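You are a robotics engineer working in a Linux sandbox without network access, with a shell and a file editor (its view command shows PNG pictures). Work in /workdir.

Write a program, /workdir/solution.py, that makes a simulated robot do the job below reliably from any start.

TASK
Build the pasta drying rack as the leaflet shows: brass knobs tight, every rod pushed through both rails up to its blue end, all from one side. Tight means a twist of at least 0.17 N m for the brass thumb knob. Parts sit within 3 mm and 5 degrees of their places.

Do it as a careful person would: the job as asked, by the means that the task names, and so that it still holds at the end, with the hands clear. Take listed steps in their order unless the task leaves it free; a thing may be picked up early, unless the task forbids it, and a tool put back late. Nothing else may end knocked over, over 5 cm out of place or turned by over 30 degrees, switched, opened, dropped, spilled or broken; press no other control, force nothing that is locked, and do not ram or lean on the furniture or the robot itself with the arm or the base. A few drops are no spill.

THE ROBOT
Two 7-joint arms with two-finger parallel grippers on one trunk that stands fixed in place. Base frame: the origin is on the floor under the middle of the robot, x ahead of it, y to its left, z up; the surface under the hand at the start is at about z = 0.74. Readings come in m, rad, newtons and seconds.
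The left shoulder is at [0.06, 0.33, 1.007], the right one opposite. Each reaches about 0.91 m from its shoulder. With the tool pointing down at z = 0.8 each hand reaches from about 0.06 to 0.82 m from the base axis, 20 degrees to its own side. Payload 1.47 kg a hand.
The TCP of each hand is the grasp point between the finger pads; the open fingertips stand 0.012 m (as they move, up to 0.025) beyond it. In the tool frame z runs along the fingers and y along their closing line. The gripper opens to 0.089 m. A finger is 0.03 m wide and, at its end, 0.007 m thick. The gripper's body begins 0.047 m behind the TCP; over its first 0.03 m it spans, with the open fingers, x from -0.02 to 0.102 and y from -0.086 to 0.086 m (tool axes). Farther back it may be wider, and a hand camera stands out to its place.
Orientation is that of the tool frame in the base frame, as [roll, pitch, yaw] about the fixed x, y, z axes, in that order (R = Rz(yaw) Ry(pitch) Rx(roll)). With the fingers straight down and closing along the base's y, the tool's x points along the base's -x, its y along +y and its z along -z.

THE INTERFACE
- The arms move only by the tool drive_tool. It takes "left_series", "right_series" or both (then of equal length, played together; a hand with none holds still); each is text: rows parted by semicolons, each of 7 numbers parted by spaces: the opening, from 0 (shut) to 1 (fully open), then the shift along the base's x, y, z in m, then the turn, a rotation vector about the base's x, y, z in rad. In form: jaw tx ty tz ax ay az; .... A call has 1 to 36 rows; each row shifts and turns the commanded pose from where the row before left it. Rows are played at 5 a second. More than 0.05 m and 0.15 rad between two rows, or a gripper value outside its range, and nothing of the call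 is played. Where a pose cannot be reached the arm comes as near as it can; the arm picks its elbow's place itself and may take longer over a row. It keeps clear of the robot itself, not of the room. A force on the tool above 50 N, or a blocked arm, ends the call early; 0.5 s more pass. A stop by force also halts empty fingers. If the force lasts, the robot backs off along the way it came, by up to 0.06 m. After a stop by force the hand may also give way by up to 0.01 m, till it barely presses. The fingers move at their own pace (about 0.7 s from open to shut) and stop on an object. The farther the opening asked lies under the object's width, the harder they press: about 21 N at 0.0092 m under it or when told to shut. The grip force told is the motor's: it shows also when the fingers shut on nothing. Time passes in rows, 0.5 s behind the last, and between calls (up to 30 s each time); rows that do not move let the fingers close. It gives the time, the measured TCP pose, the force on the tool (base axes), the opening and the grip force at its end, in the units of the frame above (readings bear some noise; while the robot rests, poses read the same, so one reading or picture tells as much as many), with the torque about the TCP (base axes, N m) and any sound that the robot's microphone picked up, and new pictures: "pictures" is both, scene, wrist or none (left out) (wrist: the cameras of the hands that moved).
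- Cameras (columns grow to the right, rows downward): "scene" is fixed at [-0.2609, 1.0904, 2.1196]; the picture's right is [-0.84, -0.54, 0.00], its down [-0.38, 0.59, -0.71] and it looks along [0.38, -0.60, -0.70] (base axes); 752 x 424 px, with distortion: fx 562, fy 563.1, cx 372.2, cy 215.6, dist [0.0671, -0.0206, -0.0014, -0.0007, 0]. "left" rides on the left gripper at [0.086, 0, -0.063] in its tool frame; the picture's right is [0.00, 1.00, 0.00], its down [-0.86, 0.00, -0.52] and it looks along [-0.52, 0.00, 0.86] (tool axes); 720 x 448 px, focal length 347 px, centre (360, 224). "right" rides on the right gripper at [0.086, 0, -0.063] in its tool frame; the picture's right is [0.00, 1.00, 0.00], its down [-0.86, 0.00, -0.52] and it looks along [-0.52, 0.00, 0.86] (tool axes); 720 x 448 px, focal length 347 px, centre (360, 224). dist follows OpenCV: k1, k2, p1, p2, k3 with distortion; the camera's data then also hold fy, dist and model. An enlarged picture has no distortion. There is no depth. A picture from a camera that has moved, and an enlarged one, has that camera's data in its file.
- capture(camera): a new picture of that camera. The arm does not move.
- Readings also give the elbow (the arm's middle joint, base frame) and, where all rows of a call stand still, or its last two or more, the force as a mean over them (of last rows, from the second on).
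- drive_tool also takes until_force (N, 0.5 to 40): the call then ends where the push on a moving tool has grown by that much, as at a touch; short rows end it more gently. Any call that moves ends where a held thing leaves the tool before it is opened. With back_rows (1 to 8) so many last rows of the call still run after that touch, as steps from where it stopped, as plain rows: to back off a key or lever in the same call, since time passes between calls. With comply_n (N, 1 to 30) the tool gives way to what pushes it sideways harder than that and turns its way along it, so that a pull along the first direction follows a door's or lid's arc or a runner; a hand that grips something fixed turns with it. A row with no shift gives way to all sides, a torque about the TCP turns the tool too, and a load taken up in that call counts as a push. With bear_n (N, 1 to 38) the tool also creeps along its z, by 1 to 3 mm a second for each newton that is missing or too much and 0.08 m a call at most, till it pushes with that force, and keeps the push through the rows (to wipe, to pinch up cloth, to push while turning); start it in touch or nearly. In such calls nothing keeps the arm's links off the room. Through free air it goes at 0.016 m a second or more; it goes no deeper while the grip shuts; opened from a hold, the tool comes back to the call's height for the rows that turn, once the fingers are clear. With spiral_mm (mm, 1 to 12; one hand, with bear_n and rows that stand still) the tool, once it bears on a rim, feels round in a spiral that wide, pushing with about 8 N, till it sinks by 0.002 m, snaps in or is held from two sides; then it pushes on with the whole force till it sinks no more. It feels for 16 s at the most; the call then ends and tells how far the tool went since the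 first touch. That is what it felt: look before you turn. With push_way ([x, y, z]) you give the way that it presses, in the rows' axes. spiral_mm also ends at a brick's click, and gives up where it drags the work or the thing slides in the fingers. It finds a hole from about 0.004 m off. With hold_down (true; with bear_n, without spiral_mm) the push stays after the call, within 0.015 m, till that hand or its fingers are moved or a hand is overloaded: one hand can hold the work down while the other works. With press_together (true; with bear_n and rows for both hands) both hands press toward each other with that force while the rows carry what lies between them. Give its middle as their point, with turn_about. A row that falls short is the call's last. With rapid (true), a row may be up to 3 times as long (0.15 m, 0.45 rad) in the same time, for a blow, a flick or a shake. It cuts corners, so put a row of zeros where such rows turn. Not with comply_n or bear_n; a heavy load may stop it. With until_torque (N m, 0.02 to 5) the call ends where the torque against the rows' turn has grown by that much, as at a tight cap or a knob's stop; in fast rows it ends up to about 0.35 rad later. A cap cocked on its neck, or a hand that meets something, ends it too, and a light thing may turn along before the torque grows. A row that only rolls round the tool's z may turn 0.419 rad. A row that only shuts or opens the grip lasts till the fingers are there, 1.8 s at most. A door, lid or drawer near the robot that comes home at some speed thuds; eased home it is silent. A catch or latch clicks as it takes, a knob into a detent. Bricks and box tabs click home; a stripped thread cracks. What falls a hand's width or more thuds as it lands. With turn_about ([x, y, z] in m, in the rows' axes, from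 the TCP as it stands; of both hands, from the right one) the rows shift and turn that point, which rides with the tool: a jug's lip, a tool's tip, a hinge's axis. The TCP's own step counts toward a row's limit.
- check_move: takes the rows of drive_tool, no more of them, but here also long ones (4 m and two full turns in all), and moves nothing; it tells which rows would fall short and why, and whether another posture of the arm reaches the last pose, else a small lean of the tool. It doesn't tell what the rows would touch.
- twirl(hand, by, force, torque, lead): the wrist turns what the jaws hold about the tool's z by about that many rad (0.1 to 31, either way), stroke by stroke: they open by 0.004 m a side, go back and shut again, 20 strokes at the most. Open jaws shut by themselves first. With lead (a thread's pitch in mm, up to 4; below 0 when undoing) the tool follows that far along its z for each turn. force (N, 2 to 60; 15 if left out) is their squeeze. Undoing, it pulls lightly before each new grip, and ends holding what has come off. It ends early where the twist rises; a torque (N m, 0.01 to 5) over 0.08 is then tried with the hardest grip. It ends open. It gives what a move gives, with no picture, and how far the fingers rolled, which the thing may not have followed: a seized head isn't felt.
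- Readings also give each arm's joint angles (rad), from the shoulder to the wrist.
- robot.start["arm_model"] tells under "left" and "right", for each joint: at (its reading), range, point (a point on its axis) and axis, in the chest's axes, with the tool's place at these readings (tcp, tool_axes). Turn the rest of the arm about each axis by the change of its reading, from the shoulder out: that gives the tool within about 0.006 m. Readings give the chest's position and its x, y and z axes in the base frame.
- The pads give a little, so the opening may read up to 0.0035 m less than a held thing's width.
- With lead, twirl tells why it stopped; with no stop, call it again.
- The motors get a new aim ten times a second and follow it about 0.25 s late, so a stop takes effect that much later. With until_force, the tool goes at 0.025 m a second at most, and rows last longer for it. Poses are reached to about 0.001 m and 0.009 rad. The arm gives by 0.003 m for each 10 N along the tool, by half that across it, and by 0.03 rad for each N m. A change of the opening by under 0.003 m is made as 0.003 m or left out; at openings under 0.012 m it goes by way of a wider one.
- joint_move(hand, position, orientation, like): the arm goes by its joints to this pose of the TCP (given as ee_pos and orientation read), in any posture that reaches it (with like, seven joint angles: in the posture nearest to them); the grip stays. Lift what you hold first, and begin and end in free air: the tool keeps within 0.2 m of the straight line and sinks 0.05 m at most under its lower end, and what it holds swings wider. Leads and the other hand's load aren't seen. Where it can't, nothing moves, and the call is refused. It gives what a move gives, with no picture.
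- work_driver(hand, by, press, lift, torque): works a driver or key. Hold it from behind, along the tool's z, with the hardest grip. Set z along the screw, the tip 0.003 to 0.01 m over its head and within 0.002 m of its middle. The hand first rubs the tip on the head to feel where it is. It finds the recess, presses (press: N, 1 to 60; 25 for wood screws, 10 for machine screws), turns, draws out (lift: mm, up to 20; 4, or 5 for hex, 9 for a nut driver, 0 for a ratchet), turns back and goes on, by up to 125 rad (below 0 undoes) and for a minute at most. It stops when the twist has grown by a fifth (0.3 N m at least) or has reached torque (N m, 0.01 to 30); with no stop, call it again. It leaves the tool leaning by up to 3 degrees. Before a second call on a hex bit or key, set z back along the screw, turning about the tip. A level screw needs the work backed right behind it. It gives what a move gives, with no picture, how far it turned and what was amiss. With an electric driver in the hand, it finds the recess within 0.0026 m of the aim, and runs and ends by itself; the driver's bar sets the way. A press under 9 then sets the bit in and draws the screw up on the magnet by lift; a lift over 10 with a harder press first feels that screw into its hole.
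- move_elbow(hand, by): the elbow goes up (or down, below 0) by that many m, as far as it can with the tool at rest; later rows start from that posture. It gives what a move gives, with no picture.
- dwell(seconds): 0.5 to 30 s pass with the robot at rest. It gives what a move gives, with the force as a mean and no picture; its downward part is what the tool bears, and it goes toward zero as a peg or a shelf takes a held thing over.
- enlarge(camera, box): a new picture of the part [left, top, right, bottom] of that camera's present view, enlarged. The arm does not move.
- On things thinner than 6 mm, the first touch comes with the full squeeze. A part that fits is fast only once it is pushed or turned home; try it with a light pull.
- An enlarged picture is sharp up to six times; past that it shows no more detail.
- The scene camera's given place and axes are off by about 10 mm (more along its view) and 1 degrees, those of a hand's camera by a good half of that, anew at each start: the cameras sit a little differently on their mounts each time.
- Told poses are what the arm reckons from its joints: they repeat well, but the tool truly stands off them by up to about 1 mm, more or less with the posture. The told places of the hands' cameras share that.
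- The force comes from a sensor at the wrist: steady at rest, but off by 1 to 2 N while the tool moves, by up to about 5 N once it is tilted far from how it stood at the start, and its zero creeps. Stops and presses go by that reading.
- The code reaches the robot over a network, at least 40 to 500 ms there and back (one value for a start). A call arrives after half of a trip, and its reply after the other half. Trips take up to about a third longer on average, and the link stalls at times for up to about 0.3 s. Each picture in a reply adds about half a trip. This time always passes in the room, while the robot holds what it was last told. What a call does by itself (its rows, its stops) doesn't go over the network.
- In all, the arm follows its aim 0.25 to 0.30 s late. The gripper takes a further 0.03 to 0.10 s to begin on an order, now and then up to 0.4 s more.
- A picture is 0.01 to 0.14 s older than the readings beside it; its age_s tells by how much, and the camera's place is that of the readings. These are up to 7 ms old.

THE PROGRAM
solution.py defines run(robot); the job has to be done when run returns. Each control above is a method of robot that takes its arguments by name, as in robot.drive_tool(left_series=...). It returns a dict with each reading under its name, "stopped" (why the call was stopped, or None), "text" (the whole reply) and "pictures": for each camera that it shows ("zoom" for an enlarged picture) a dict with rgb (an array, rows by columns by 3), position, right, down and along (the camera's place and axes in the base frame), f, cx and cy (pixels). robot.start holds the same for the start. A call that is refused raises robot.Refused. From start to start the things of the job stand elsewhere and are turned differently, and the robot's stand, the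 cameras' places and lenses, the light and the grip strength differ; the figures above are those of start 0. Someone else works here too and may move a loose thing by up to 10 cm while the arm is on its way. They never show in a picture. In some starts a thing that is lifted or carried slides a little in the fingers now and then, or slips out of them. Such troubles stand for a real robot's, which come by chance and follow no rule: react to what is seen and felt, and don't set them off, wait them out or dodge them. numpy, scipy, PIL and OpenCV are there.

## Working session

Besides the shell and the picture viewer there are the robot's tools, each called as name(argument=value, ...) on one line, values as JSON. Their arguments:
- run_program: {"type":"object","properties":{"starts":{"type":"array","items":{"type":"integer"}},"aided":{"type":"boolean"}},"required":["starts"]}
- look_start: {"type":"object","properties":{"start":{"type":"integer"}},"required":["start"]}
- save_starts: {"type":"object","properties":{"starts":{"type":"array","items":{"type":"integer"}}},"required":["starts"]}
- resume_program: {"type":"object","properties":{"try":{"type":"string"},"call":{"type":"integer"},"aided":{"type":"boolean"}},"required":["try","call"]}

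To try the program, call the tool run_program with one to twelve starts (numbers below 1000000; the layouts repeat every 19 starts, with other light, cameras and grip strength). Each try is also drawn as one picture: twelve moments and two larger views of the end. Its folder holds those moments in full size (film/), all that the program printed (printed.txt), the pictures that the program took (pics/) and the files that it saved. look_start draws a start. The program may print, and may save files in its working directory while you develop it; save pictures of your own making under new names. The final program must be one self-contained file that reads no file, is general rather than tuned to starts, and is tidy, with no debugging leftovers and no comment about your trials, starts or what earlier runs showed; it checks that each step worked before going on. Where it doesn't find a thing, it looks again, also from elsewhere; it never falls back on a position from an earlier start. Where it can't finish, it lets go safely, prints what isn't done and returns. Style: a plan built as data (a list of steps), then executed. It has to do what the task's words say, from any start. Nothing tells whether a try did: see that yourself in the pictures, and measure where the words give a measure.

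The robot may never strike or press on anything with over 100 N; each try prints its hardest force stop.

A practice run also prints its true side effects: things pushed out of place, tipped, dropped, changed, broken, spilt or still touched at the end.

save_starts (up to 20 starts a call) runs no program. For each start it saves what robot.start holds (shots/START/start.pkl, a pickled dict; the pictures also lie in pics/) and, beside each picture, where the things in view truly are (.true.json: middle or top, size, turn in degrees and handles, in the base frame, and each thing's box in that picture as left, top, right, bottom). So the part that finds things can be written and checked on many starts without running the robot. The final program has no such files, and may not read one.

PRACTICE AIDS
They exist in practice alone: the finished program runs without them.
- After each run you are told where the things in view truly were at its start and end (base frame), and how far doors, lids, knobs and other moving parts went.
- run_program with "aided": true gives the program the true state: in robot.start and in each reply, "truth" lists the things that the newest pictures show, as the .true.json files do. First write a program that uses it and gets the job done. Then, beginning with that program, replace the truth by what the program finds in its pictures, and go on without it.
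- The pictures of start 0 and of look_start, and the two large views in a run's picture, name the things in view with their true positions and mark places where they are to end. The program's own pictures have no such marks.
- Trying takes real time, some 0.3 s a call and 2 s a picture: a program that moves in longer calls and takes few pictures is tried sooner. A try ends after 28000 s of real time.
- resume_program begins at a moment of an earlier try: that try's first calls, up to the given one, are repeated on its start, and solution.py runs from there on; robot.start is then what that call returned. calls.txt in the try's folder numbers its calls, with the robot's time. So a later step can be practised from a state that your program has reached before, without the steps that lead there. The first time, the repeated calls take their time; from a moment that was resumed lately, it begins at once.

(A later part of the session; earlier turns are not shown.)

```bash
cd /workdir && cat src/b_shapes.py src/c_parts.py
```

```text
# ---------------------------------------------------------------- shapes

class Solid:
    """A box or, with more sides, a cylinder about the given axis that fills that box."""

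    def __init__(self, middle, size, axis=2, sides=4):
        self.middle, self.half, self.sharp = np.array(middle, float), np.array(size) / 2, sides == 4
        self.along, first, second = np.roll(np.eye(3), -axis, axis=0)
        angles = np.arange(sides) * 2 * np.pi / sides
        self.normals = np.outer(np.cos(angles), first) + np.outer(np.sin(angles), second)
        self.slabs = np.vstack([self.along, self.normals[:sides // 2]])

    def edges(self):
        """Points along the edges: position, direction, the normals of the two faces, and whether the edge is sharp."""
        end, lines = self.along * self.half, []
        pairs = self.normals + np.roll(self.normals, 1, axis=0)
        corners = self.half * (pairs if self.sharp else unit(pairs))
        for i, normal in enumerate(self.normals):
            corner, following = corners[i], corners[(i + 1) % len(corners)]
            lines += [(corner - end, corner + end, self.normals[i - 1], normal)]
            lines += [(corner + s * end, following + s * end, s * self.along, normal) for s in (-1, 1)]
        rows = []
        for a, b, one, other in lines:
            count = 1 + int(min(np.linalg.norm(b - a) / 0.0035, 6 + np.linalg.norm(b - a) / 0.008))
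            rows += [(*self.middle + a + (b - a) * (i + 1) / (count + 1), *unit(b - a), *one, *other, self.sharp)
                     for i in range(count)]
        return np.array(rows)

    def blocks(self, eye, points, margin):
        """Which sight lines from the eye to the points pass through it, grown by the margin."""
        half = np.linalg.norm(self.slabs * self.half, axis=1) + margin
        start, way = self.slabs @ (eye - self.middle), (points - eye) @ self.slabs.T + 1e-9
        low, high = (-half - start) / way, (half - start) / way
        enters, leaves = np.minimum(low, high).max(axis=-1), np.maximum(low, high).min(axis=-1)
        return (enters < np.minimum(leaves, 1)) & (leaves > 0)

    def gap(self, points):
        return np.linalg.norm(np.maximum(np.abs(points - self.middle) - self.half, 0), axis=-1)


def cylinder(start, end, diameter, axis=2):
    along = np.eye(3)[axis]
    size = along * (end - start) + (1 - along) * diameter
    return Solid(along * (start + end) / 2, size, axis, sides=24 if diameter > 0.008 else 12)


def ring(middle, normal, diameter, count=10):
    """A circle on a face, in the form of Solid.edges."""
    angles = np.arange(count) * 2 * np.pi / count
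    outward = np.outer(np.cos(angles), np.roll(normal, 1)) + np.outer(np.sin(angles), np.roll(normal, 2))
    return np.array([(*middle + way * diameter / 2, *np.cross(normal, way), *normal, *normal, True) for way in outward])


def stripe(start, end, normal, count=4):
    """A straight edge on a face, in the form of Solid.edges."""
    points = np.linspace(start, end, count + 2)[1:-1]
    return np.array([(*point, *unit(np.subtract(end, start)), *normal, *normal, True) for point in points])


def square(middle, side):
    corners = middle + side / 2 * np.array([(1, 1, 0), (1, -1, 0), (-1, -1, 0), (-1, 1, 0)])
    return np.vstack([stripe(corners[i - 1], corners[i], (0, 0, 1)) for i in range(4)])

# ---------------------------------------------------------------- the parts

def pinch(x, z, tilt, yaw=0):
    """The pose of a tilted tool with the lowest corner of its nearly shut fingers at (x, 0, z)."""
    return tool_pose((x, 0, z), yaw, tilt) @ shift(x=np.copysign(0.015, tilt), z=-FINGERTIP)


def rim_pinch(z, tilt):
    """The more a hand leans, the nearer to the low corner of its fingertips it holds a knob."""
    return pinch(np.copysign(max(0.006, 0.015 - 0.0004 * abs(tilt)) - 0.004 * (abs(tilt) > 50), tilt), z, tilt)


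# Colours as lowest hue, highest hue and least saturation.
GREEN, BRASS, BLUE = (-170, -108, 0.1), (-105, -68, 0.36), (70, 170, 0.3)
PALE_WOOD, RED_WOOD = (-100, -46, 0.16), (-46, -5, 0.2)


@dataclass(eq=False)
class Grasp:
    pose: np.ndarray            # of the tool, in the part's frame
    width: float
    cost: float
    mounts: bool = True         # or serves only to lay the part down another way


@dataclass(eq=False, repr=False)
class Part:
    name: str
    solids: list
    marks: list = ()
    count: int = 1
    rests: list = ()            # (patches seen from above: colour, height, x, length, width; poses that look so)
    grasps: list = ()
    turns: list = ()            # turns under which it looks the same
    standoff: float = 0.04      # from where the hand looks at it to where it grips
    slide: tuple = ()           # how it may shift in the fingers: level and down in mm, and its pitch
    tip: tuple = (0, 0, 0)      # the end that goes ahead
    tail: tuple = (0, 0, 0)     # where it is pressed home
    way: tuple = (0, 0, -1)     # in which it goes home
    hover: tuple = ()           # from its seat to where it is lined up
    entry: float = 0.0          # from the first touch to its seat
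    leave: float = 0.0          # how far before its seat the fingers leave it, to press on its tail
    search: list = ()           # how its aim is varied, try by try
    slack: float = 0.005        # how far short of its seat it may seem when it is home

    @cached_property
    def edges(self):
        return np.vstack([solid.edges() for solid in self.solids] + list(self.marks))


TABLE_TOP, BASE_TOP = 0.74, 0.768
SOCKET_X, SOCKET_Y, ROD_PITCH = 0.128, 0.085, 0.032
CORNERS = [(1, -1), (1, 1), (-1, -1), (-1, 1)]
THREAD_LENGTH, THREAD_PITCH = 0.0058, 0.001     # what is left to screw once a knob sits on its stud

BASE = Part("base", [Solid((0, 0, -0.014), (0.30, 0.22, 0.028))],
            marks=[square((x * SOCKET_X, y * SOCKET_Y, 0), 0.0145) for x, y in CORNERS],
            rests=[([(PALE_WOOD, 0.028, 0, 0.30, 0.22)], [shift(z=0.028)])])
STAND = Part("leg stand", [Solid((0, 0, 0.012), (0.24, 0.028, 0.024))])
CRADLE = Part("rod cradle", [Solid((0, y, 0.0085), (0.28, 0.013, 0.017)) for y in (-0.068, 0.068)])


def around(step):
    return step * np.array([(0, 0), (0, 0), (0, 1), (0, -1), (1, 0), (-1, 0), (1, 1), (-1, -1)])


LYING = shift(0.07, 0, 0.009) @ turn(y=90)
LEG = Part(
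    "leg", [Solid((0, 0, -0.0625), (0.0177, 0.0177, 0.125)), Solid((0, 0, -0.134), (0.014, 0.014, 0.018)),
            cylinder(0, 0.036, 0.0058)], count=4, marks=[ring((0, 0, 0.037), (0, 0, 1), 0.0043)],
    rests=[([(PALE_WOOD, z, 0, 0.018, 0.018) for z in (0.05, 0.095, 0.14)], [shift(z=0.149)]),
           ([(PALE_WOOD, 0.014, 0, 0.14, 0.018)], [LYING, turn(z=180) @ LYING])],
    grasps=[Grasp(tool_pose((0, 0, -0.005), 0, tilt), 0.018, tilt / 15) for tilt in range(0, 50, 10)]
    + [Grasp(inverse(LYING) @ pinch(0.02, 0.002, tilt, yaw), 0.018, 5, mounts=tilt < 0 if yaw else tilt > 45)
       for yaw in (0, 180) for tilt in (-35, -25, 0, 30, 50, 60)],
    turns=[turn(z=a) for a in range(0, 360, 90)], standoff=0.075, slide=(1, 10, 2),
    tip=(0, 0, -0.135), tail=(0, 0, 0.037), hover=(0, 0, 0.058), entry=0.018,
    search=[shift(x, y) for x, y in around(0.002)])

RAIL = Part(
    "rail", [Solid((0, 0, 0), (0.286, 0.01785, 0.026))], count=2,
    marks=[ring((x, 0, s * 0.013), (0, 0, s), 0.0084) for x in (-0.128, 0.128) for s in (-1, 1)]
    + [ring((i * 0.032, s * 0.009, 0), (0, s, 0), 0.012) for i in range(-3, 4) for s in (-1, 1)],
    rests=[([(RED_WOOD, 0.026, 0, 0.286, 0.018)], [shift(z=0.013)]),
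           ([(RED_WOOD, 0.018, 0, 0.286, 0.026)], [shift(z=0.009) @ turn(x=90)])],
    grasps=[Grasp(pinch(x + 0.015 - 0.0004 * tilt, -0.009, tilt), 0.018, tilt / 15 + abs(x) / 0.02)
            for x in (0, -0.015, 0.015, -0.03, 0.03) for tilt in (0, 10, 20, 30)]
    + [Grasp(turn(x=side) @ pinch(0.015 - 0.0004 * tilt, -0.007, tilt), 0.026, 6 + tilt / 15)
       for side in (-90, 90) for tilt in (0, 25)],
    turns=[turn(z=a) for a in (0, 180)], standoff=0.05, slide=(0.1, 5, 3),
    tip=(-0.128, 0, 0), tail=(0, 0, 0.013), hover=(0, 0, 0.067), entry=0.037,
    search=[shift(x, y) for x, y in around(0.0023)])

ON_RIM, FLIPPED = shift(0.007, 0, 0.012) @ turn(y=90), turn(y=180)
KNOB = Part(
    "knob", [cylinder(-0.0098, -0.0008, 0.024), cylinder(-0.014, -0.0098, 0.012)], count=4,
    marks=[ring((0, 0, 0), (0, 0, 1), 0.0226, 24), ring((0, 0, 0), (0, 0, 1), 0.008),
           ring((0, 0, -0.014), (0, 0, -1), 0.008)],
    rests=[([(BRASS, 0.012, 0, 0.022, 0.022)], [shift(z=0.014), ON_RIM, FLIPPED])],
    grasps=[Grasp(rim_pinch(-0.011, tilt), 0.024, abs(tilt) / 10, mounts=tilt >= 0)
            for tilt in (-35, -20, 0, 10, 20, 30, 40, 55)]
    + [Grasp(FLIPPED @ rim_pinch(0.0015, tilt), 0.024, 6, mounts=False) for tilt in (-35, -20, 0, 30, 45)]
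    + [Grasp(inverse(ON_RIM) @ pinch(0.017, 0.0015, -25, 180), 0.024, 6),
       Grasp(inverse(ON_RIM) @ turn(z=90) @ pinch(0.015, 0.003, 0), 0.014, 6, mounts=False),
       Grasp(FLIPPED @ pinch(-0.002, 0.0015, 65), 0.024, 6, mounts=False)],
    turns=[turn(z=a) for a in range(0, 360, 15)], slide=(0.7, 4, 4),
    tip=(0, 0, -0.01), hover=(0.016, 0, 0.028), entry=0.0055, slack=0.0026,
    search=[shift(x, y) for x, y in around(0.0013)])

ROD = Part(
    "rod", [cylinder(0, 0.206, 0.0102, axis=0), cylinder(-0.0127, 0, 0.0162, axis=0),
            cylinder(0.206, 0.212, 0.007, axis=0)], count=7, marks=[ring((-0.016, 0, 0), (-1, 0, 0), 0.0112, 16)],
    rests=[([(BLUE, z, -0.0085, 0.017, 0.016), (PALE_WOOD, z, 0.106, 0.212, 0.01)], [shift(z=z) @ turn(y=dip)])
           for z, dip in ((0.019, 0), (0.008, 0.8))],
    grasps=[Grasp(pinch(-0.0122, depth, -25), 0.016, cost) for depth, cost in ((-0.0086, 0), (-0.0063, 3))]
    + [Grasp(pinch(0.095, -0.0048, tilt, yaw), 0.01, 5, mounts=False) for tilt in (0, 30) for yaw in (0, 180)],
    turns=[turn(x=a) for a in (-30, -15, 0, 15, 30)], standoff=0.05, slide=(1, 3, 3),
    tip=(0.2, 0, 0), tail=(-0.016, 0, 0), way=(1, 0, 0), hover=(-0.232, 0.016, 0.005), entry=0.212, leave=0.022,
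    slack=0.008, search=[turn(y=y - 0.25, z=z) for y, z in around(0.9)])


def seat(part, slot):
    """Where a part belongs, in the frame of the base's top."""
    if part is RAIL:
        return shift(0, slot * SOCKET_Y, 0.138)
    if part is ROD:
        return shift(slot * ROD_PITCH, -SOCKET_Y - 0.009, 0.138) @ turn(z=90)
    return shift(slot[0] * SOCKET_X, slot[1] * SOCKET_Y, 0.125 if part is LEG else 0.165)


@dataclass(eq=False)
class Thing:
    part: Part
    pose: np.ndarray

    def middle(self):
        return place(self.pose, self.part.solids[0].middle)


TABLE = Thing(Part("table", [Solid((0, 0, -0.05), (3, 3, 0.1))]), shift(z=TABLE_TOP))


def shortfall(thing, goal):
    """How far a thing still has to go along its way home."""
    return -place(inverse(goal), origin(thing.pose)) @ thing.part.way


def holder(part, things):
    """The stand or the cradle, under the row of things that it holds."""
    row = np.array(sorted(tuple(thing.middle()) for thing in things))
    x, y, _ = row[-1] - row[0]
    return Thing(part, shift(*row.mean(axis=0)[:2], TABLE_TOP) @ turn(z=np.degrees(np.arctan2(y, x))))


@cache
def hand_spheres(opening):
    """The gripper and its camera as spheres (x, y, z, radius) in the tool frame."""
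    spheres = [(0, 0, z, 0.048) for z in (-0.125, -0.17, -0.215, -0.26)]
    spheres += [(0.089, 0, -0.083, 0.021), (0.055, 0, -0.11, 0.018), (-0.04, 0, -0.1, 0.02)]
    for s in (-1, 1):
        finger = [(x, y, z, 0.0035) for x in (-0.012, -0.004, 0.004, 0.012) for y, z in ((0.0035, 0.02), (0.0095, 0.009))]
        finger += [(x, 0.0063, z, 0.0063) for x in (-0.009, 0, 0.009) for z in (0.006, -0.005, -0.016)]
        finger += [(0, 0.013, -0.031, 0.013), (0, 0.028, -0.044, 0.011), (0, 0.042, -0.053, 0.011)]
        spheres += [(x, s * (opening / 2 + y), z, radius) for x, y, z, radius in finger] + [(0, s * 0.025, -0.074, 0.027)]
    return np.array(spheres)


def part_spheres(thing):
    spheres = []
    for solid in thing.part.solids:
        half = solid.half
        line = np.outer(np.linspace(-1, 1, 2 + int(half.max() / 0.0075)), (half == half.max()) * (half - half.min()))
        spheres += [(*point, half.min()) for point in place(thing.pose, solid.middle + line)]
    return np.array(spheres)


def clearance(points, radii, things):
    """The least distance of each set of spheres from these things."""
    least = np.full(points.shape[:-2], np.inf)
    for thing in things:
        local = place(inverse(thing.pose), points)
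        for solid in thing.part.solids:
            least = np.minimum(least, (solid.gap(local) - radii).min(axis=-1))
    return least
```

```bash
cd /workdir && cat src/d_eyes.py
```

```text
# ---------------------------------------------------------------- seeing

def fingers(opening):
    """The two fingers at that opening, in the tool frame."""
    tip = np.interp(opening, (0.03, 0.06, 0.089), (FINGERTIP, 0.0205, 0.012))
    return Part("fingers", [Solid((0, s * (opening + thick) / 2, tip - start - 0.04), (0.03, thick, 0.08))
                            for s in (-1, 1) for start, thick in ((0, 0.007), (0.0115, 0.0125), (0.045, 0.03))])


# The outline of the wide open fingers, as a hand's camera sees it.
PADS = Part("pads", [], marks=[
    stripe(np.multiply(start, (1, side, 1)), np.multiply(end, (1, side, 1)), (0.6, 0, -0.8), 6)
    for side in (-1, 1) for start, end in [((-0.012, 0.0445, 0.0106), (0.012, 0.0445, 0.0106)),
                                           ((-0.0146, 0.0445, -0.016), (-0.0146, 0.0445, 0.008)),
                                           ((0.015, 0.0465, 0.0104), (0.015, 0.0525, 0.0104)),
                                           ((0.015, 0.0519, -0.003), (0.015, 0.0519, 0.011))]])


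class View:
    """A picture of a hand's camera, with the tool pose at which it was taken."""

    def __init__(self, picture, arm):
        self.arm, self.focus = arm, picture["f"]
        self.image = cv2.GaussianBlur(picture["rgb"].astype(np.float32), (0, 0), 0.7)
        self.size = np.array(self.image.shape[1::-1])
        self.centre = np.array([picture["cx"], picture["cy"]]) - 0.5
        axes = Rotation.from_matrix(np.array([picture[k] for k in ("right", "down", "along")]).T).as_matrix()
        self.tool = frame(axes, picture["position"]) @ inverse(CAMERA_MOUNT)
        self.fingers = Thing(fingers(arm.reading("finger_gap")), self.tool)

    @property
    def camera(self):
        return self.tool @ self.arm.mount

    @cached_property
    def tint(self):
        """Hue and saturation of each pixel, balanced by the table's green."""
        red, green, blue = np.log(self.image + 6).transpose(2, 0, 1)
        chroma = np.dstack([red - green, blue - green])
        if self.arm.table_chroma is None:
            self.arm.table_chroma = np.median(chroma[(chroma < (-0.06, -0.04)).all(axis=-1) & (green > 4)], axis=0)
        x, y = (chroma - self.arm.table_chroma - 0.17).transpose(2, 0, 1)
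        return np.degrees(np.arctan2(y, x)), np.hypot(x, y) * (red + blue > 6)

    def mask(self, colour):
        (hue, saturation), (lowest, highest, palest) = self.tint, colour
        return ((hue > lowest) & (hue < highest) & (saturation > palest)).astype(np.float32)

    def project(self, points):
        local = place(inverse(self.camera), points)
        return local[..., :2] / np.maximum(local[..., 2:], 1e-3) * self.focus + self.centre

    def rays(self, pixels):
        """The sight lines through these pixels, in the camera's frame."""
        return np.concatenate([(pixels - self.centre) / self.focus, np.ones_like(pixels[..., :1])], axis=-1)

    def hides(self, thing, points, margin):
        local = inverse(thing.pose)
        eye, points = place(local, origin(self.camera)), place(local, points)
        return np.any([solid.blocks(eye, points, margin) for solid in thing.part.solids], axis=0)

    def shows(self, points, others):
        pixels = self.project(points)
        shown = ((pixels > 3) & (pixels < self.size - 4)).all(axis=-1)
        for thing in others:
            shown[shown] = ~self.hides(thing, points[shown], 0.0015)
        return shown

    def edges_of(self, thing, others):
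        """Points and directions of those edges of the thing that should stand out in this picture."""
        edges = thing.part.edges
        sight = unit(place(inverse(thing.pose), origin(self.camera)) - edges[:, :3])
        facing = np.sort([(sight * edges[:, i:i + 3]).sum(axis=1) for i in (6, 9)], axis=0)
        edges = edges[(facing[1] > 0) & (facing[0] <= 0) | (facing[0] > 0.2) & (edges[:, 12] > 0)]
        points = place(thing.pose, edges[:, :3])
        shown = self.shows(points, others + [self.fingers] * (thing.part is not PADS))
        shown &= ~self.hides(thing, points, -0.0003) & (points[:, 2] > TABLE_TOP + 0.004)
        return np.hstack([points, edges[:, 3:6] @ thing.pose[:3, :3].T])[shown]


def sample(image, pixels):
    return cv2.remap(image, pixels.astype(np.float32), None, cv2.INTER_LINEAR, borderMode=cv2.BORDER_REPLICATE)


class Outline:
    """The edges that some things should show in a view."""

    def __init__(self, view, things, others):
        edges = np.vstack([view.edges_of(thing, [t for t in (*things, *others) if t is not thing]) for thing in things])
        self.view, self.points, self.pixels = view, edges[:, :3], view.project(edges[:, :3])
        self.along = unit(view.project(self.points + 1e-4 * edges[:, 3:]) - self.pixels)
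        self.across = self.along[:, ::-1] * (1, -1)
        self.scale = view.focus / np.linalg.norm(self.points - origin(view.camera), axis=1)

    def contrast(self, pixels, width):
        """The change of colour across the edges, were they at these pixels (one row of pixels for each case)."""
        apart = np.maximum(width * self.scale, 1)[:, None]
        change = sum(s * sample(self.view.image, pixels + apart * (s * self.across + t * self.along))
                     for s, t in product((-1, 1), (-0.6, 0.6)))
        return np.linalg.norm(change, axis=-1) / 2

    def merits(self, motions, width):
        """How well the edges would lie after each of these motions."""
        points = self.points @ motions[:, :3, :3].transpose(0, 2, 1) + motions[:, None, :3, 3]
        return np.tanh(self.contrast(self.view.project(points), width) / 15).sum(axis=1)

    def seek(self, reach):
        """Finds each edge within reach: the plane through the camera in which it is seen, and how clear it is."""
        span, steps = np.maximum(reach * self.scale, 2), np.linspace(-1, 1, 25)
        contrast = self.contrast(self.pixels + np.outer(steps, span)[..., None] * self.across, reach / 12)
        peaks = (contrast[1:-1] >= contrast[:-2]) & (contrast[1:-1] > contrast[2:])
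        best = np.argmax(peaks * np.sqrt(contrast[1:-1]) * np.exp(-0.7 * steps[1:-1, None] ** 2), axis=0)
        before, top, after = np.take_along_axis(contrast, best + np.arange(3)[:, None], axis=0)
        offset = steps[best + 1] + np.clip((after - before) / (2 * top - before - after + 1e-6), -1, 1) / 24
        found = self.pixels + (span * offset)[:, None] * self.across
        planes = unit(np.cross(self.view.rays(found), self.view.rays(found + self.along)))
        return planes, np.tanh(np.maximum(top - 3, 0) / 12) * peaks.any(axis=0)


def outlines(views, things, others):
    return [outline for outline in (Outline(view, things, others) for view in views) if len(outline.points)]


def refine(sights, others, guess, spread, reaches):
    """Improves the guess until the edges of moved things lie on those seen; gives the share that were found.

    Each sight is a view, some things in it, and their motion as a function of the guess.
    """
    def misses(guess):
        return np.concatenate([(place(to_camera @ motion(guess), points) * plane).sum(axis=1)
                               for motion, to_camera, points, plane in seen])

    for reach in reaches:
        seen, clearness = [], []
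        for view, things, motion in sights:
            now = motion(guess)
            for line in outlines([view], [Thing(thing.part, now @ thing.pose) for thing in things], others):
                planes, clear = line.seek(reach)
                seen.append((motion, inverse(view.camera), place(inverse(now), line.points), planes))
                clearness = np.r_[clearness, clear]
        if len(clearness) < 12:
            return 0.0, guess
        for _ in range(4):
            miss = misses(guess)
            slopes = np.array([misses(guess + 0.01 * step) - miss for step in np.eye(len(guess))]).T / 0.01
            weights = clearness / (1 + (miss / (0.2 * reach)) ** 2) / (0.25 * reach) ** 2
            guess = guess - np.linalg.solve(slopes.T @ (slopes * weights[:, None]) + np.diag(np.power(spread, -2.0)),
                                            slopes.T @ (miss * weights) + guess / np.square(spread))
    return np.mean(clearness * np.exp(-(misses(guess) / 0.0008) ** 2)), guess


SCATTER = np.random.default_rng(0).normal(size=(3000, 6)) * np.linspace(0, 1.6, 3000)[:, None]


def fit(things, views, others, spread, pivot=None):
    """The motion that lays the things' edges best on those in the views, and the share of the edges found.

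    It is sought among nudges of the given spread in the pivot's frame, by a scatter that narrows round by round.
    """
    pivot = shift(*origin(things[0].pose)) if pivot is None else pivot
    lines, guesses = outlines(views, things, others), np.zeros(6)
    for size, width in ((1, 0.001), (0.3, 0.0007), (0.1, 0.0004)):
        width = max(width, size * np.median(spread[:3]) / 5000)
        guesses = np.resize(guesses, SCATTER.shape) + SCATTER * spread * size
        nudges = np.tile(np.eye(4), (len(guesses), 1, 1))
        nudges[:, :3, :3] = Rotation.from_rotvec(guesses[:, 3:], degrees=True).as_matrix()
        nudges[:, :3, 3] = guesses[:, :3] / 1000
        merits = sum(line.merits(pivot @ nudges @ inverse(pivot), width) for line in lines)
        guesses = guesses[np.argsort(0.3 * ((guesses / spread) ** 2).sum(axis=1) - merits)[:60]]
    sights = [(view, things, lambda six: pivot @ nudge(six) @ inverse(pivot)) for view in views]
    results = [refine(sights, others, guess, spread, (0.002, 0.0014, 0.001)) for guess in (np.zeros(6), guesses[0])]
    share, guess = max(results, key=lambda result: result[0])
    return pivot @ nudge(guess) @ inverse(pivot), share


TOOL_ERROR = (0.5, 0.5, 0.5, 0.07, 0.07, 0.07)      # of a told pose, in mm and degrees
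FOUND = 0.55        # the share of its edges by which a thing counts as seen


def locate(things, views, others, spread, pivot=None):
    """Moves the things, as one, to where the views show them; tells whether they do show them."""
    motion, share = fit(things, views, others, spread, pivot)
    for thing in things if share > FOUND else ():
        thing.pose = motion @ thing.pose
    return share > FOUND


def calibrate(arm, base, views):
    """Corrects the mount of the arm's camera, and the base's pose, by the base and the open fingers in these views.

    The guess holds a nudge of the mount, one of the base, and one for the error of each view's tool pose.
    """
    def remounted(view, guess):
        return view.camera @ inverse(view.tool @ CAMERA_MOUNT @ nudge(guess))

    def moved(view, index, guess):
        misplaced = view.tool @ nudge(guess[12 + 6 * index:]) @ inverse(view.tool)
        return remounted(view, guess) @ misplaced @ base.pose @ nudge(guess[6:]) @ inverse(base.pose)

    spread = np.r_[10, 10, 10, 1, 1, 1, 20, 20, 0.5, 0.1, 0.1, 20, np.tile(TOOL_ERROR, len(views))]
    sights = [(view, [base], partial(moved, view, index)) for index, view in enumerate(views)]
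    pads = [(view, [Thing(PADS, view.tool)], partial(remounted, view)) for view in views]
    guess = np.zeros(len(spread))
    for more, reaches in (([], (0.04, 0.03, 0.02, 0.014, 0.008, 0.004, 0.002)), (pads, (0.003, 0.002, 0.0015, 0.001))):
        share, guess = refine(sights + more, [], guess, spread, reaches)
        arm.mount = CAMERA_MOUNT @ nudge(guess)
    base.pose = base.pose @ nudge(guess[6:])
    return share


CELL = 0.003
GRID = np.stack(np.meshgrid(np.arange(0.2, 1.0, CELL), np.arange(-0.7, 0.8, CELL), 0.0), axis=-1)[:, :, 0]
RESTING = (4, 4, 0.1, 0.3, 0.3, 2)      # how far a thing on a surface may be from where it was taken to be


def overhead(views, colour, height, level, others):
    """A map of a level plane: the share of the views that show the colour there, leaving out known things."""
    points, coloured, seen = GRID + (0, 0, level + height), 0, 0.2
    for view in views:
        eye = origin(view.camera)
        shown = view.shows(eye + (points - eye) * (eye[2] - level - 0.01) / (eye[2] - level - height),
                           [view.fingers, *others])
        coloured, seen = coloured + shown * sample(view.mask(colour), view.project(points)), seen + shown
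    return np.float32(coloured / seen)


def bare_table(views, others):
    """A map of how far around each cell the table is bare."""
    return cv2.distanceTransform(np.uint8(overhead(views, GREEN, 0, TABLE_TOP, others) > 0.5), cv2.DIST_L2, 5) * CELL


def stands_out(image, yaw, x, length, width):
    """How far a turned rectangle, x ahead of each cell of a map, exceeds its surroundings."""
    radius = int((abs(x) + np.hypot(length, width) / 2 + 0.012) / CELL)
    steps = np.arange(-radius, radius + 1) * CELL
    beyond = np.abs(np.dstack(np.meshgrid(steps, steps)) @ turn(z=yaw)[:2, :2] - (x, 0)) - (length / 2, width / 2)
    inside, wider = (np.clip((more - beyond) / CELL + 0.5, 0, 1).prod(axis=-1) for more in (0, 0.008))
    kernel = inside / inside.sum() - 0.7 * (wider - inside) / (wider - inside).sum()
    return cv2.filter2D(image, -1, np.float32(kernel), borderType=cv2.BORDER_CONSTANT)


def spots(patches, views, others, level, count):
    """The places on a surface where these coloured patches stand out best, with their scores."""
    maps = [overhead(views, colour, height, level, others) for colour, height, *_ in patches]
    oblong = any(length > width for *_, length, width in patches)
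    best, best_yaw = np.zeros((2, *GRID.shape[:2]))
    for yaw in np.arange(-90, 270 if len(patches) > 1 else 90, 2.5) if oblong else [0]:
        score = np.min([stands_out(image, yaw, *patch[2:]) for image, patch in zip(maps, patches)], axis=0)
        best_yaw[score > best], best = yaw, np.maximum(best, score)
    peaks = np.argwhere((best > 0.25) & (best == cv2.dilate(best, np.ones((9, 9)))))
    peaks = sorted(map(tuple, peaks), key=lambda cell: -best[cell])[:count]
    return [(best[cell], shift(*GRID[cell][:2], level) @ turn(z=best_yaw[cell])) for cell in peaks]


def overlaps(thing, others):
    spheres = part_spheres(thing)
    spheres = spheres[spheres[:, 3] == thing.part.solids[0].half.min()]
    return clearance(spheres[:, :3], spheres[:, 3], others) < -0.004


def find(part, views, others, count, level=TABLE_TOP):
    """Up to count things of that kind at rest on a surface: spotted by colour, confirmed by their edges."""
    rated = []
    for rank, (patches, poses) in enumerate(part.rests if count else ()):
        for (score, spot), pose in product(spots(patches, views, others, level, count + 3), poses):
            thing = Thing(part, spot @ pose)
            lines = outlines(views, [thing], others)
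            if lines and not overlaps(thing, others):
                lines = sorted(lines, key=lambda line: -line.scale.sum())[:2]
                motions, shares = zip(*(fit([thing], [line.view], others, RESTING) for line in lines))
                rated.append((score + np.mean(shares) - 0.1 * rank, Thing(part, motions[np.argmax(shares)] @ thing.pose)))
    found = []
    for rating, thing in sorted(rated, key=lambda pair: -pair[0]):
        if rating > 0.85 and not overlaps(thing, found):
            found.append(thing)
    return found[:count]
```

```bash
cd /workdir && sed -n 1,290p src/e_build.py
```

```text
# ---------------------------------------------------------------- the job

HOLES = range(3, -4, -1)
CUBE = np.array(list(product((-1, 1), repeat=3)))
TRACKED = 0.64          # the share of its edges by which the base counts as standing where it stood
STROKE = 240            # of the wrist, while a knob runs down its thread
TIGHT = 0.26            # N m, with a margin over the 0.17 asked for

# Viewpoints as roll, tilt and distance of the camera; and as arm, place from the base's middle and roll.
CALIBRATION_VIEWS = [(0, 35, 0.38), (-110, 10, 0.34), (-40, -5, 0.30), (40, 25, 0.28), (110, 10, 0.34)]
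SURVEY_VIEWS = [("right", 0.02, -0.30, 0), ("right", 0, -0.30, -80), ("left", 0, 0.02, 50), ("left", -0.10, 0.20, 30),
                ("left", 0.16, 0.24, 0), ("left", 0.12, 0.46, -30), ("left", -0.10, 0.46, -30)]
MARGIN = 0.01           # by how much the fingers stand wider than a part
LIFT = shift(z=0.045)


@dataclass
class Hold:
    """How a thing is to be handled: the arm, the grasp, and where it goes."""
    arm: Arm
    grasp: Grasp
    thing: Thing
    twist: np.ndarray = None        # how it is turned in its seat
    stopover: np.ndarray = None     # or where it is laid down, to be gripped another way

    def tool(self, back=0.0):
        return self.thing.pose @ self.grasp.pose @ shift(z=-back)


class Builder:
    def __init__(self, robot):
        self.robot = robot
        self.arms = {side: Arm(robot, side) for side in ("right", "left")}
        self.base = None        # the pose of the base's top
        self.middle = None      # of the place of work
        self.mounted = {}       # how far short of its seat each part in the rack is, by part and slot
        self.loose, self.fixtures = [], []
        self.bare = None        # a map of how far around each cell the table is bare
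        self.source = None      # where the thing in the hand was taken from
        self.tried = []         # tool poses that the present step has used
        self.surveys = 0

    def seat(self, job, short=0.0):
        """Where a part is let go (a knob on top of its thread), or that far before it."""
        return self.base @ seat(*job) @ shift(*-(short + THREAD_LENGTH * (job[0] is KNOB)) * np.array(job[0].way))

    def rack(self, without=None):
        return [Thing(BASE, self.base)] + [Thing(job[0], self.seat(job, short))
                                           for job, short in self.mounted.items() if job != without]

    def obstacles(self, without=None):
        rack = [] if self.base is None else self.rack(without)
        return rack + self.fixtures + [thing for thing in self.loose if thing is not without]

    # Getting about.

    def travel(self, arm, goal):
        """Goes to the goal by the lowest route that keeps clear of everything; from under the rack, backward first."""
        things, routes = self.obstacles() + [TABLE], []

        def room(poses):
            points, radii = arm.body(poses, arm.opening)
            fold = np.linalg.norm(points[:, -1] - arm.shoulder, axis=1) - 0.1
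            return np.minimum(clearance(points, radii, things), fold)

        def climb(end, back, height):
            stairs = [end, arm.within_reach(end @ shift(z=-back))] if back else [end]
            return stairs + [arm.within_reach(raised(stairs[-1], height))] * int(stairs[-1][2, 3] < height)

        for back, height in product((0, 0.08, 0.16), np.arange(min(arm.aim[2, 3], goal[2, 3], 1.15), 1.2, 0.02)):
            up, down = climb(arm.aim, back, height), climb(goal, back, height)
            across = up[-1:] + arm.between(up[-1], down[-1], 0.012)
            rooms = [room(poses) for poses in (across, *(way[:1] + arm.along(way, 0.012) for way in (up, down)))]
            wanted = [[rooms[0][i] + 0.25 * distance(pose, across[i]) - 0.002 for pose in across] for i in (0, -1)]
            lacks = [np.clip(np.min(wanted, axis=0), 0.004, 0.035 if arm.load else 0.025) - rooms[0],
                     *(min(way[0] - 0.003, 0.001) - way for way in rooms[1:])]
            routes.append((np.concatenate(lacks).max(), up[1:] + down[::-1]))
            if routes[-1][0] <= 0:
                break
        arm.go(*min(routes, key=lambda route: route[0])[1])

    def park(self, arm):
        if distance(arm.aim, arm.rest) > 0.01:
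            self.travel(arm, arm.rest)
        if abs(arm.reading("joint angles")[0]) > 1:     # the elbow has wandered
            arm.take_posture(arm.rest)

    def use(self, arm):
        for other in self.arms.values():
            if other is not arm or abs(arm.reading("joint angles")[0]) > 1.8 and not arm.load:
                self.park(other)
        return arm

    def look_at(self, arm, target, roll, tilt, reach):
        """Takes a view of the target from that far, or from as much farther as gives the hand room."""
        for more in np.arange(0, 0.15, 0.015):
            pose = arm.viewpoint(target, reach + more, arm.facing(target, roll, tilt))
            if clearance(*arm.body([pose], arm.opening), self.obstacles()) > 0.025:
                break
        self.travel(self.use(arm), pose)
        return arm.look()

    def get_ready(self):
        for arm in self.arms.values():
            arm.go(raised(arm.aim, 1.10))
            arm.take_posture(arm.rest)

    # Finding things.

    @staticmethod
    def base_spots(views):
        return [raised(pose, BASE_TOP) for score, pose in spots(BASE.rests[0][0], views, [], TABLE_TOP, 1) if score > 0.4]

    def find_base(self):
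        """Takes the base's pose roughly from its colour."""
        found = self.base_spots([arm.first_view for arm in self.arms.values()])
        for arm, ahead in product(self.arms.values(), (0.45, 0.65, 0.3)):
            found = found or self.base_spots([self.look_at(arm, (ahead, 0.05 * arm.sign, TABLE_TOP), 0, 30, 0.45)])
        if not found:
            raise Mishap("the base is not to be seen")
        self.base, self.middle = found[0], origin(raised(found[0], TABLE_TOP))

    def calibrate(self, side):
        arm = self.arms[side]
        views = [self.look_at(arm, origin(self.base), roll * arm.sign, tilt, reach)
                 for roll, tilt, reach in CALIBRATION_VIEWS]
        base = Thing(BASE, (self.base_spots(views) or [self.base])[0])
        if calibrate(arm, base, views) < 0.7:
            arm.mount = CAMERA_MOUNT
            raise Mishap(f"the {side} camera's views of the base don't agree")
        self.base = raised(base.pose, BASE_TOP)

    def track_rack(self, views, spread=(3, 3, 1, 0.2, 0.2, 1)):
        """Corrects the rack's pose by views of its base; gives the share of the base's edges that they show."""
        base, *others = self.rack()
        motion, share = fit([base], views, others + views[0].arm.carried() + self.loose, spread)
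        if share > TRACKED:
            pose = motion @ self.base
            self.base = shift(*origin(pose)[:2], BASE_TOP) @ turn(z=heading(pose))
        return share

    def find_rack(self, arm):
        """Looks at the rack from above, and searches for it in case it has been moved."""
        views, last_seen = [], self.base
        for roll in (0, 60, -60):
            views.append(self.look_at(arm, origin(last_seen), roll, 25, 0.42))
            found = []
            for self.base in [last_seen] + self.base_spots(views):
                self.base = fit(self.rack(), views, arm.carried(), (15, 15, 0.1, 0.1, 0.1, 4))[0] @ self.base
                found.append((self.track_rack(views), self.base))
            share, self.base = max(found, key=lambda pair: pair[0])
            if share > 0.85 - 0.07 * len(views):
                return views
            self.base = last_seen
        raise Mishap("the rack is not to be seen")

    def survey(self):
        """Finds all loose parts anew; each round of views is taken from other sides than the last."""
        views, wanted = [], {part: part.count - sum(job[0] is part for job in self.mounted)
                             for part in (ROD, LEG, RAIL, KNOB)}
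        for _ in range(2):
            twist = (0, 35, -35)[self.surveys % 3]
            self.surveys += 1
            views += self.find_rack(self.arms["right"])
            views += [self.look_at(self.arms[side], self.middle + (x, y, 0), roll + twist, 25, 0.42)
                      for side, x, y, roll in SURVEY_VIEWS]
            self.loose = []
            for part, count in wanted.items():
                self.loose += find(part, views, self.obstacles(), count)
            self.bare = bare_table(views, self.obstacles())
            if len(self.loose) == sum(wanted.values()):
                break

    def note_holders(self):
        for fixture, part in ((STAND, LEG), (CRADLE, ROD)):
            row = [thing for thing in self.loose if thing.part is part]
            self.fixtures += [holder(fixture, row)] if len(row) == part.count else []

    # Setting the base where both arms can work on it.

    def draw_in(self):
        for _ in range(3):
            pull = self.pull_needed()
            if pull < 0.006:
                return
            arm, hook = self.plan_hook()
            arm.opening = FULL_OPENING
            self.travel(self.use(arm), shift(z=0.04) @ hook)
            if self.track_rack([arm.look()]) < TRACKED:
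                raise Mishap("the base is not where it was")
            if arm.feel([hook], 6):
                raise Mishap("there is no room behind the base")
            arm.go(shift(x=-pull - 0.011) @ hook, step=0.008)
            arm.go(shift(x=0.008) @ arm.aim, shift(x=0.008, z=0.05) @ arm.aim)
            self.base = shift(x=-pull) @ self.base
            self.find_rack(arm)

    def pull_needed(self):
        """How far the base has to come for an upright hand to reach each knob; less if parts lie in its way."""
        studs = [origin(raised(self.seat((KNOB, corner)), 0.97)) for corner in CORNERS]
        spheres, rooms = np.vstack([(0, 0, 0, 0), *map(part_spheres, self.loose)]), []
        for pull in np.arange(0, 0.2, 0.005):
            stretch = max(min(arm.stretch(tool_pose(stud - (pull, 0, 0), 0)) for arm in self.arms.values())
                          for stud in studs)
            rooms.append(clearance(spheres[:, :3], spheres[:, 3], [Thing(BASE, shift(x=-pull) @ self.base)]))
            crowded = rooms[-1] < min(0.026, rooms[0] - 0.002)
            if stretch <= (FULL_STRETCH - 0.004 if crowded else GOOD_STRETCH):
                break
        return pull

    def plan_hook(self):
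        """The arm and the pose in which its open fingers stand behind the base's far edge."""
        side, options = 0.015 - 0.15 * np.tan(np.radians(heading(self.base))), []
        for arm, tilt in product(self.arms.values(), range(0, 45, 5)):
            corner = (0.155 + 0.017 * np.tan(np.radians(tilt)), side, -0.017)
            pose = self.base @ tool_pose(corner, 180, tilt) @ shift(x=0.015, z=-0.012)
            options.append((arm.effort(pose) + arm.effort(shift(z=0.04) @ pose) + tilt / 10, arm, pose))
        return min(options, key=lambda option: option[0])[1:]

    # Taking a part.

    def grips(self, thing, others, lead=lambda pose: LIFT @ pose):
        """For each arm and grasp that can get at the thing: the cost, and the best of the thing's like poses."""
        found = {}
        for arm, grasp in product(self.arms.values(), thing.part.grasps):
            options, opening = [], grasp.width + MARGIN
            for pose in thing.pose @ thing.part.turns:
                tool = pose @ grasp.pose
                ends = [tool, tool @ shift(z=-thing.part.standoff), lead(pose) @ grasp.pose]
                cost = sum(map(arm.effort, ends)) + 2 * abs(tool[2, 1]) if arm.effort(tool) < np.inf else np.inf
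                if cost < np.inf and clearance(*arm.body(ends, opening), [TABLE]).min() > 0.001:
                    route = [tool @ shift(z=-back) for back in (0, 0.015, 0.03, 0.05, 0.075, 0.1, 0.13)]
                    room = clearance(*arm.body(route, opening), others).min()
                    cost += 6 * sum(distance(tool, other) < 0.01 and angle(tool, other) < 8 for other in self.tried)
                    options += [(cost + (max(0, 0.012 - room) / 0.004) ** 2, pose)] * int(room > -0.0005)
            if options:
                found[arm, grasp] = min(options, key=lambda option: option[0])
        return found

    def stopovers(self, thing):
        """Poses in which the thing could be let go on a bare part of the table."""
        spheres = part_spheres(Thing(thing.part, np.eye(4)))[:, :3]
        for y in (-0.3, 0, 0.3):
            score = np.minimum(self.bare, 0.05 + np.ptp(spheres) / 2) - 0.1 * np.linalg.norm(GRID - (0.5, y, 0), axis=-1)
            spot = shift(*GRID.reshape(-1, 3)[np.argmax(score)][:2], TABLE_TOP + 0.004)
            for rest, yaw in product(thing.part.rests[-1][1], range(0, 360, 30)):
                pose = spot @ turn(z=yaw) @ shift(*-Thing(thing.part, rest).middle()[:2]) @ rest
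                if sample(self.bare, (place(pose, spheres) - GRID[0, 0])[None, :, :2] / CELL).min() > 0.025:
                    yield pose

    def plan_hold(self, things, job):
        """The easiest way to take one of these things to its seat; failing that, to a stopover on the way there."""
        part, stopovers = job[0], None
        goal = self.seat(job, part.leave)
        puts = self.grips(Thing(part, goal), self.obstacles(job), lambda pose: pose @ shift(*part.hover))
        onward = {key: (cost, {"twist": inverse(goal) @ pose}) for key, (cost, pose) in puts.items() if key[1].mounts}
        picks = [(thing, puts if job in self.mounted else self.grips(thing, self.obstacles(thing))) for thing in things]
        for _ in range(3 * bool(things)):
            options = [(cost + onward[arm, grasp][0] + grasp.cost + 6 * ((arm.side == "right") != (part is ROD)),
                        Hold(arm, grasp, thing, **onward[arm, grasp][1]), pose)
                       for thing, grips in picks for (arm, grasp), (cost, pose) in grips.items() if (arm, grasp) in onward]
            if options:
                _, hold, hold.thing.pose = min(options, key=lambda option: option[0])
                self.tried += [hold.tool(), (goal @ hold.twist if hold.stopover is None else hold.stopover) @ hold.grasp.pose]
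                return hold
            stopovers = stopovers or [self.grips(Thing(part, pose), self.obstacles()) for pose in self.stopovers(things[0])]
            known = dict(onward)
            for grips in stopovers:
                after = min((cost + known[key][0] for key, (cost, _) in grips.items() if key in known), default=np.inf)
                for key, (cost, pose) in grips.items():
                    if key not in known and cost + after < onward.get(key, [np.inf])[0]:
                        onward[key] = cost + after, {"stopover": pose}
        raise Mishap(f"no {part.name} lies within reach")

    def approach(self, hold):
        self.use(hold.arm).opening = hold.grasp.width + MARGIN
        self.travel(hold.arm, hold.tool(hold.thing.part.standoff))
        return hold.arm.look()

    def inspect(self, thing, view, spread):
        pivot = shift(*thing.middle()) @ turn(z=heading(thing.pose))
        found = locate([thing], [view], self.obstacles(thing), spread, pivot)
        if not found or np.linalg.norm(thing.middle() - origin(pivot)) > 0.01:
            raise Mishap(f"the {thing.part.name} is not where it was")

    def grip(self, hold):
        arm, part = hold.arm, hold.thing.part
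        if arm.feel([hold.tool()], 8) and distance(arm.pose(), hold.tool()) > 0.003:
```

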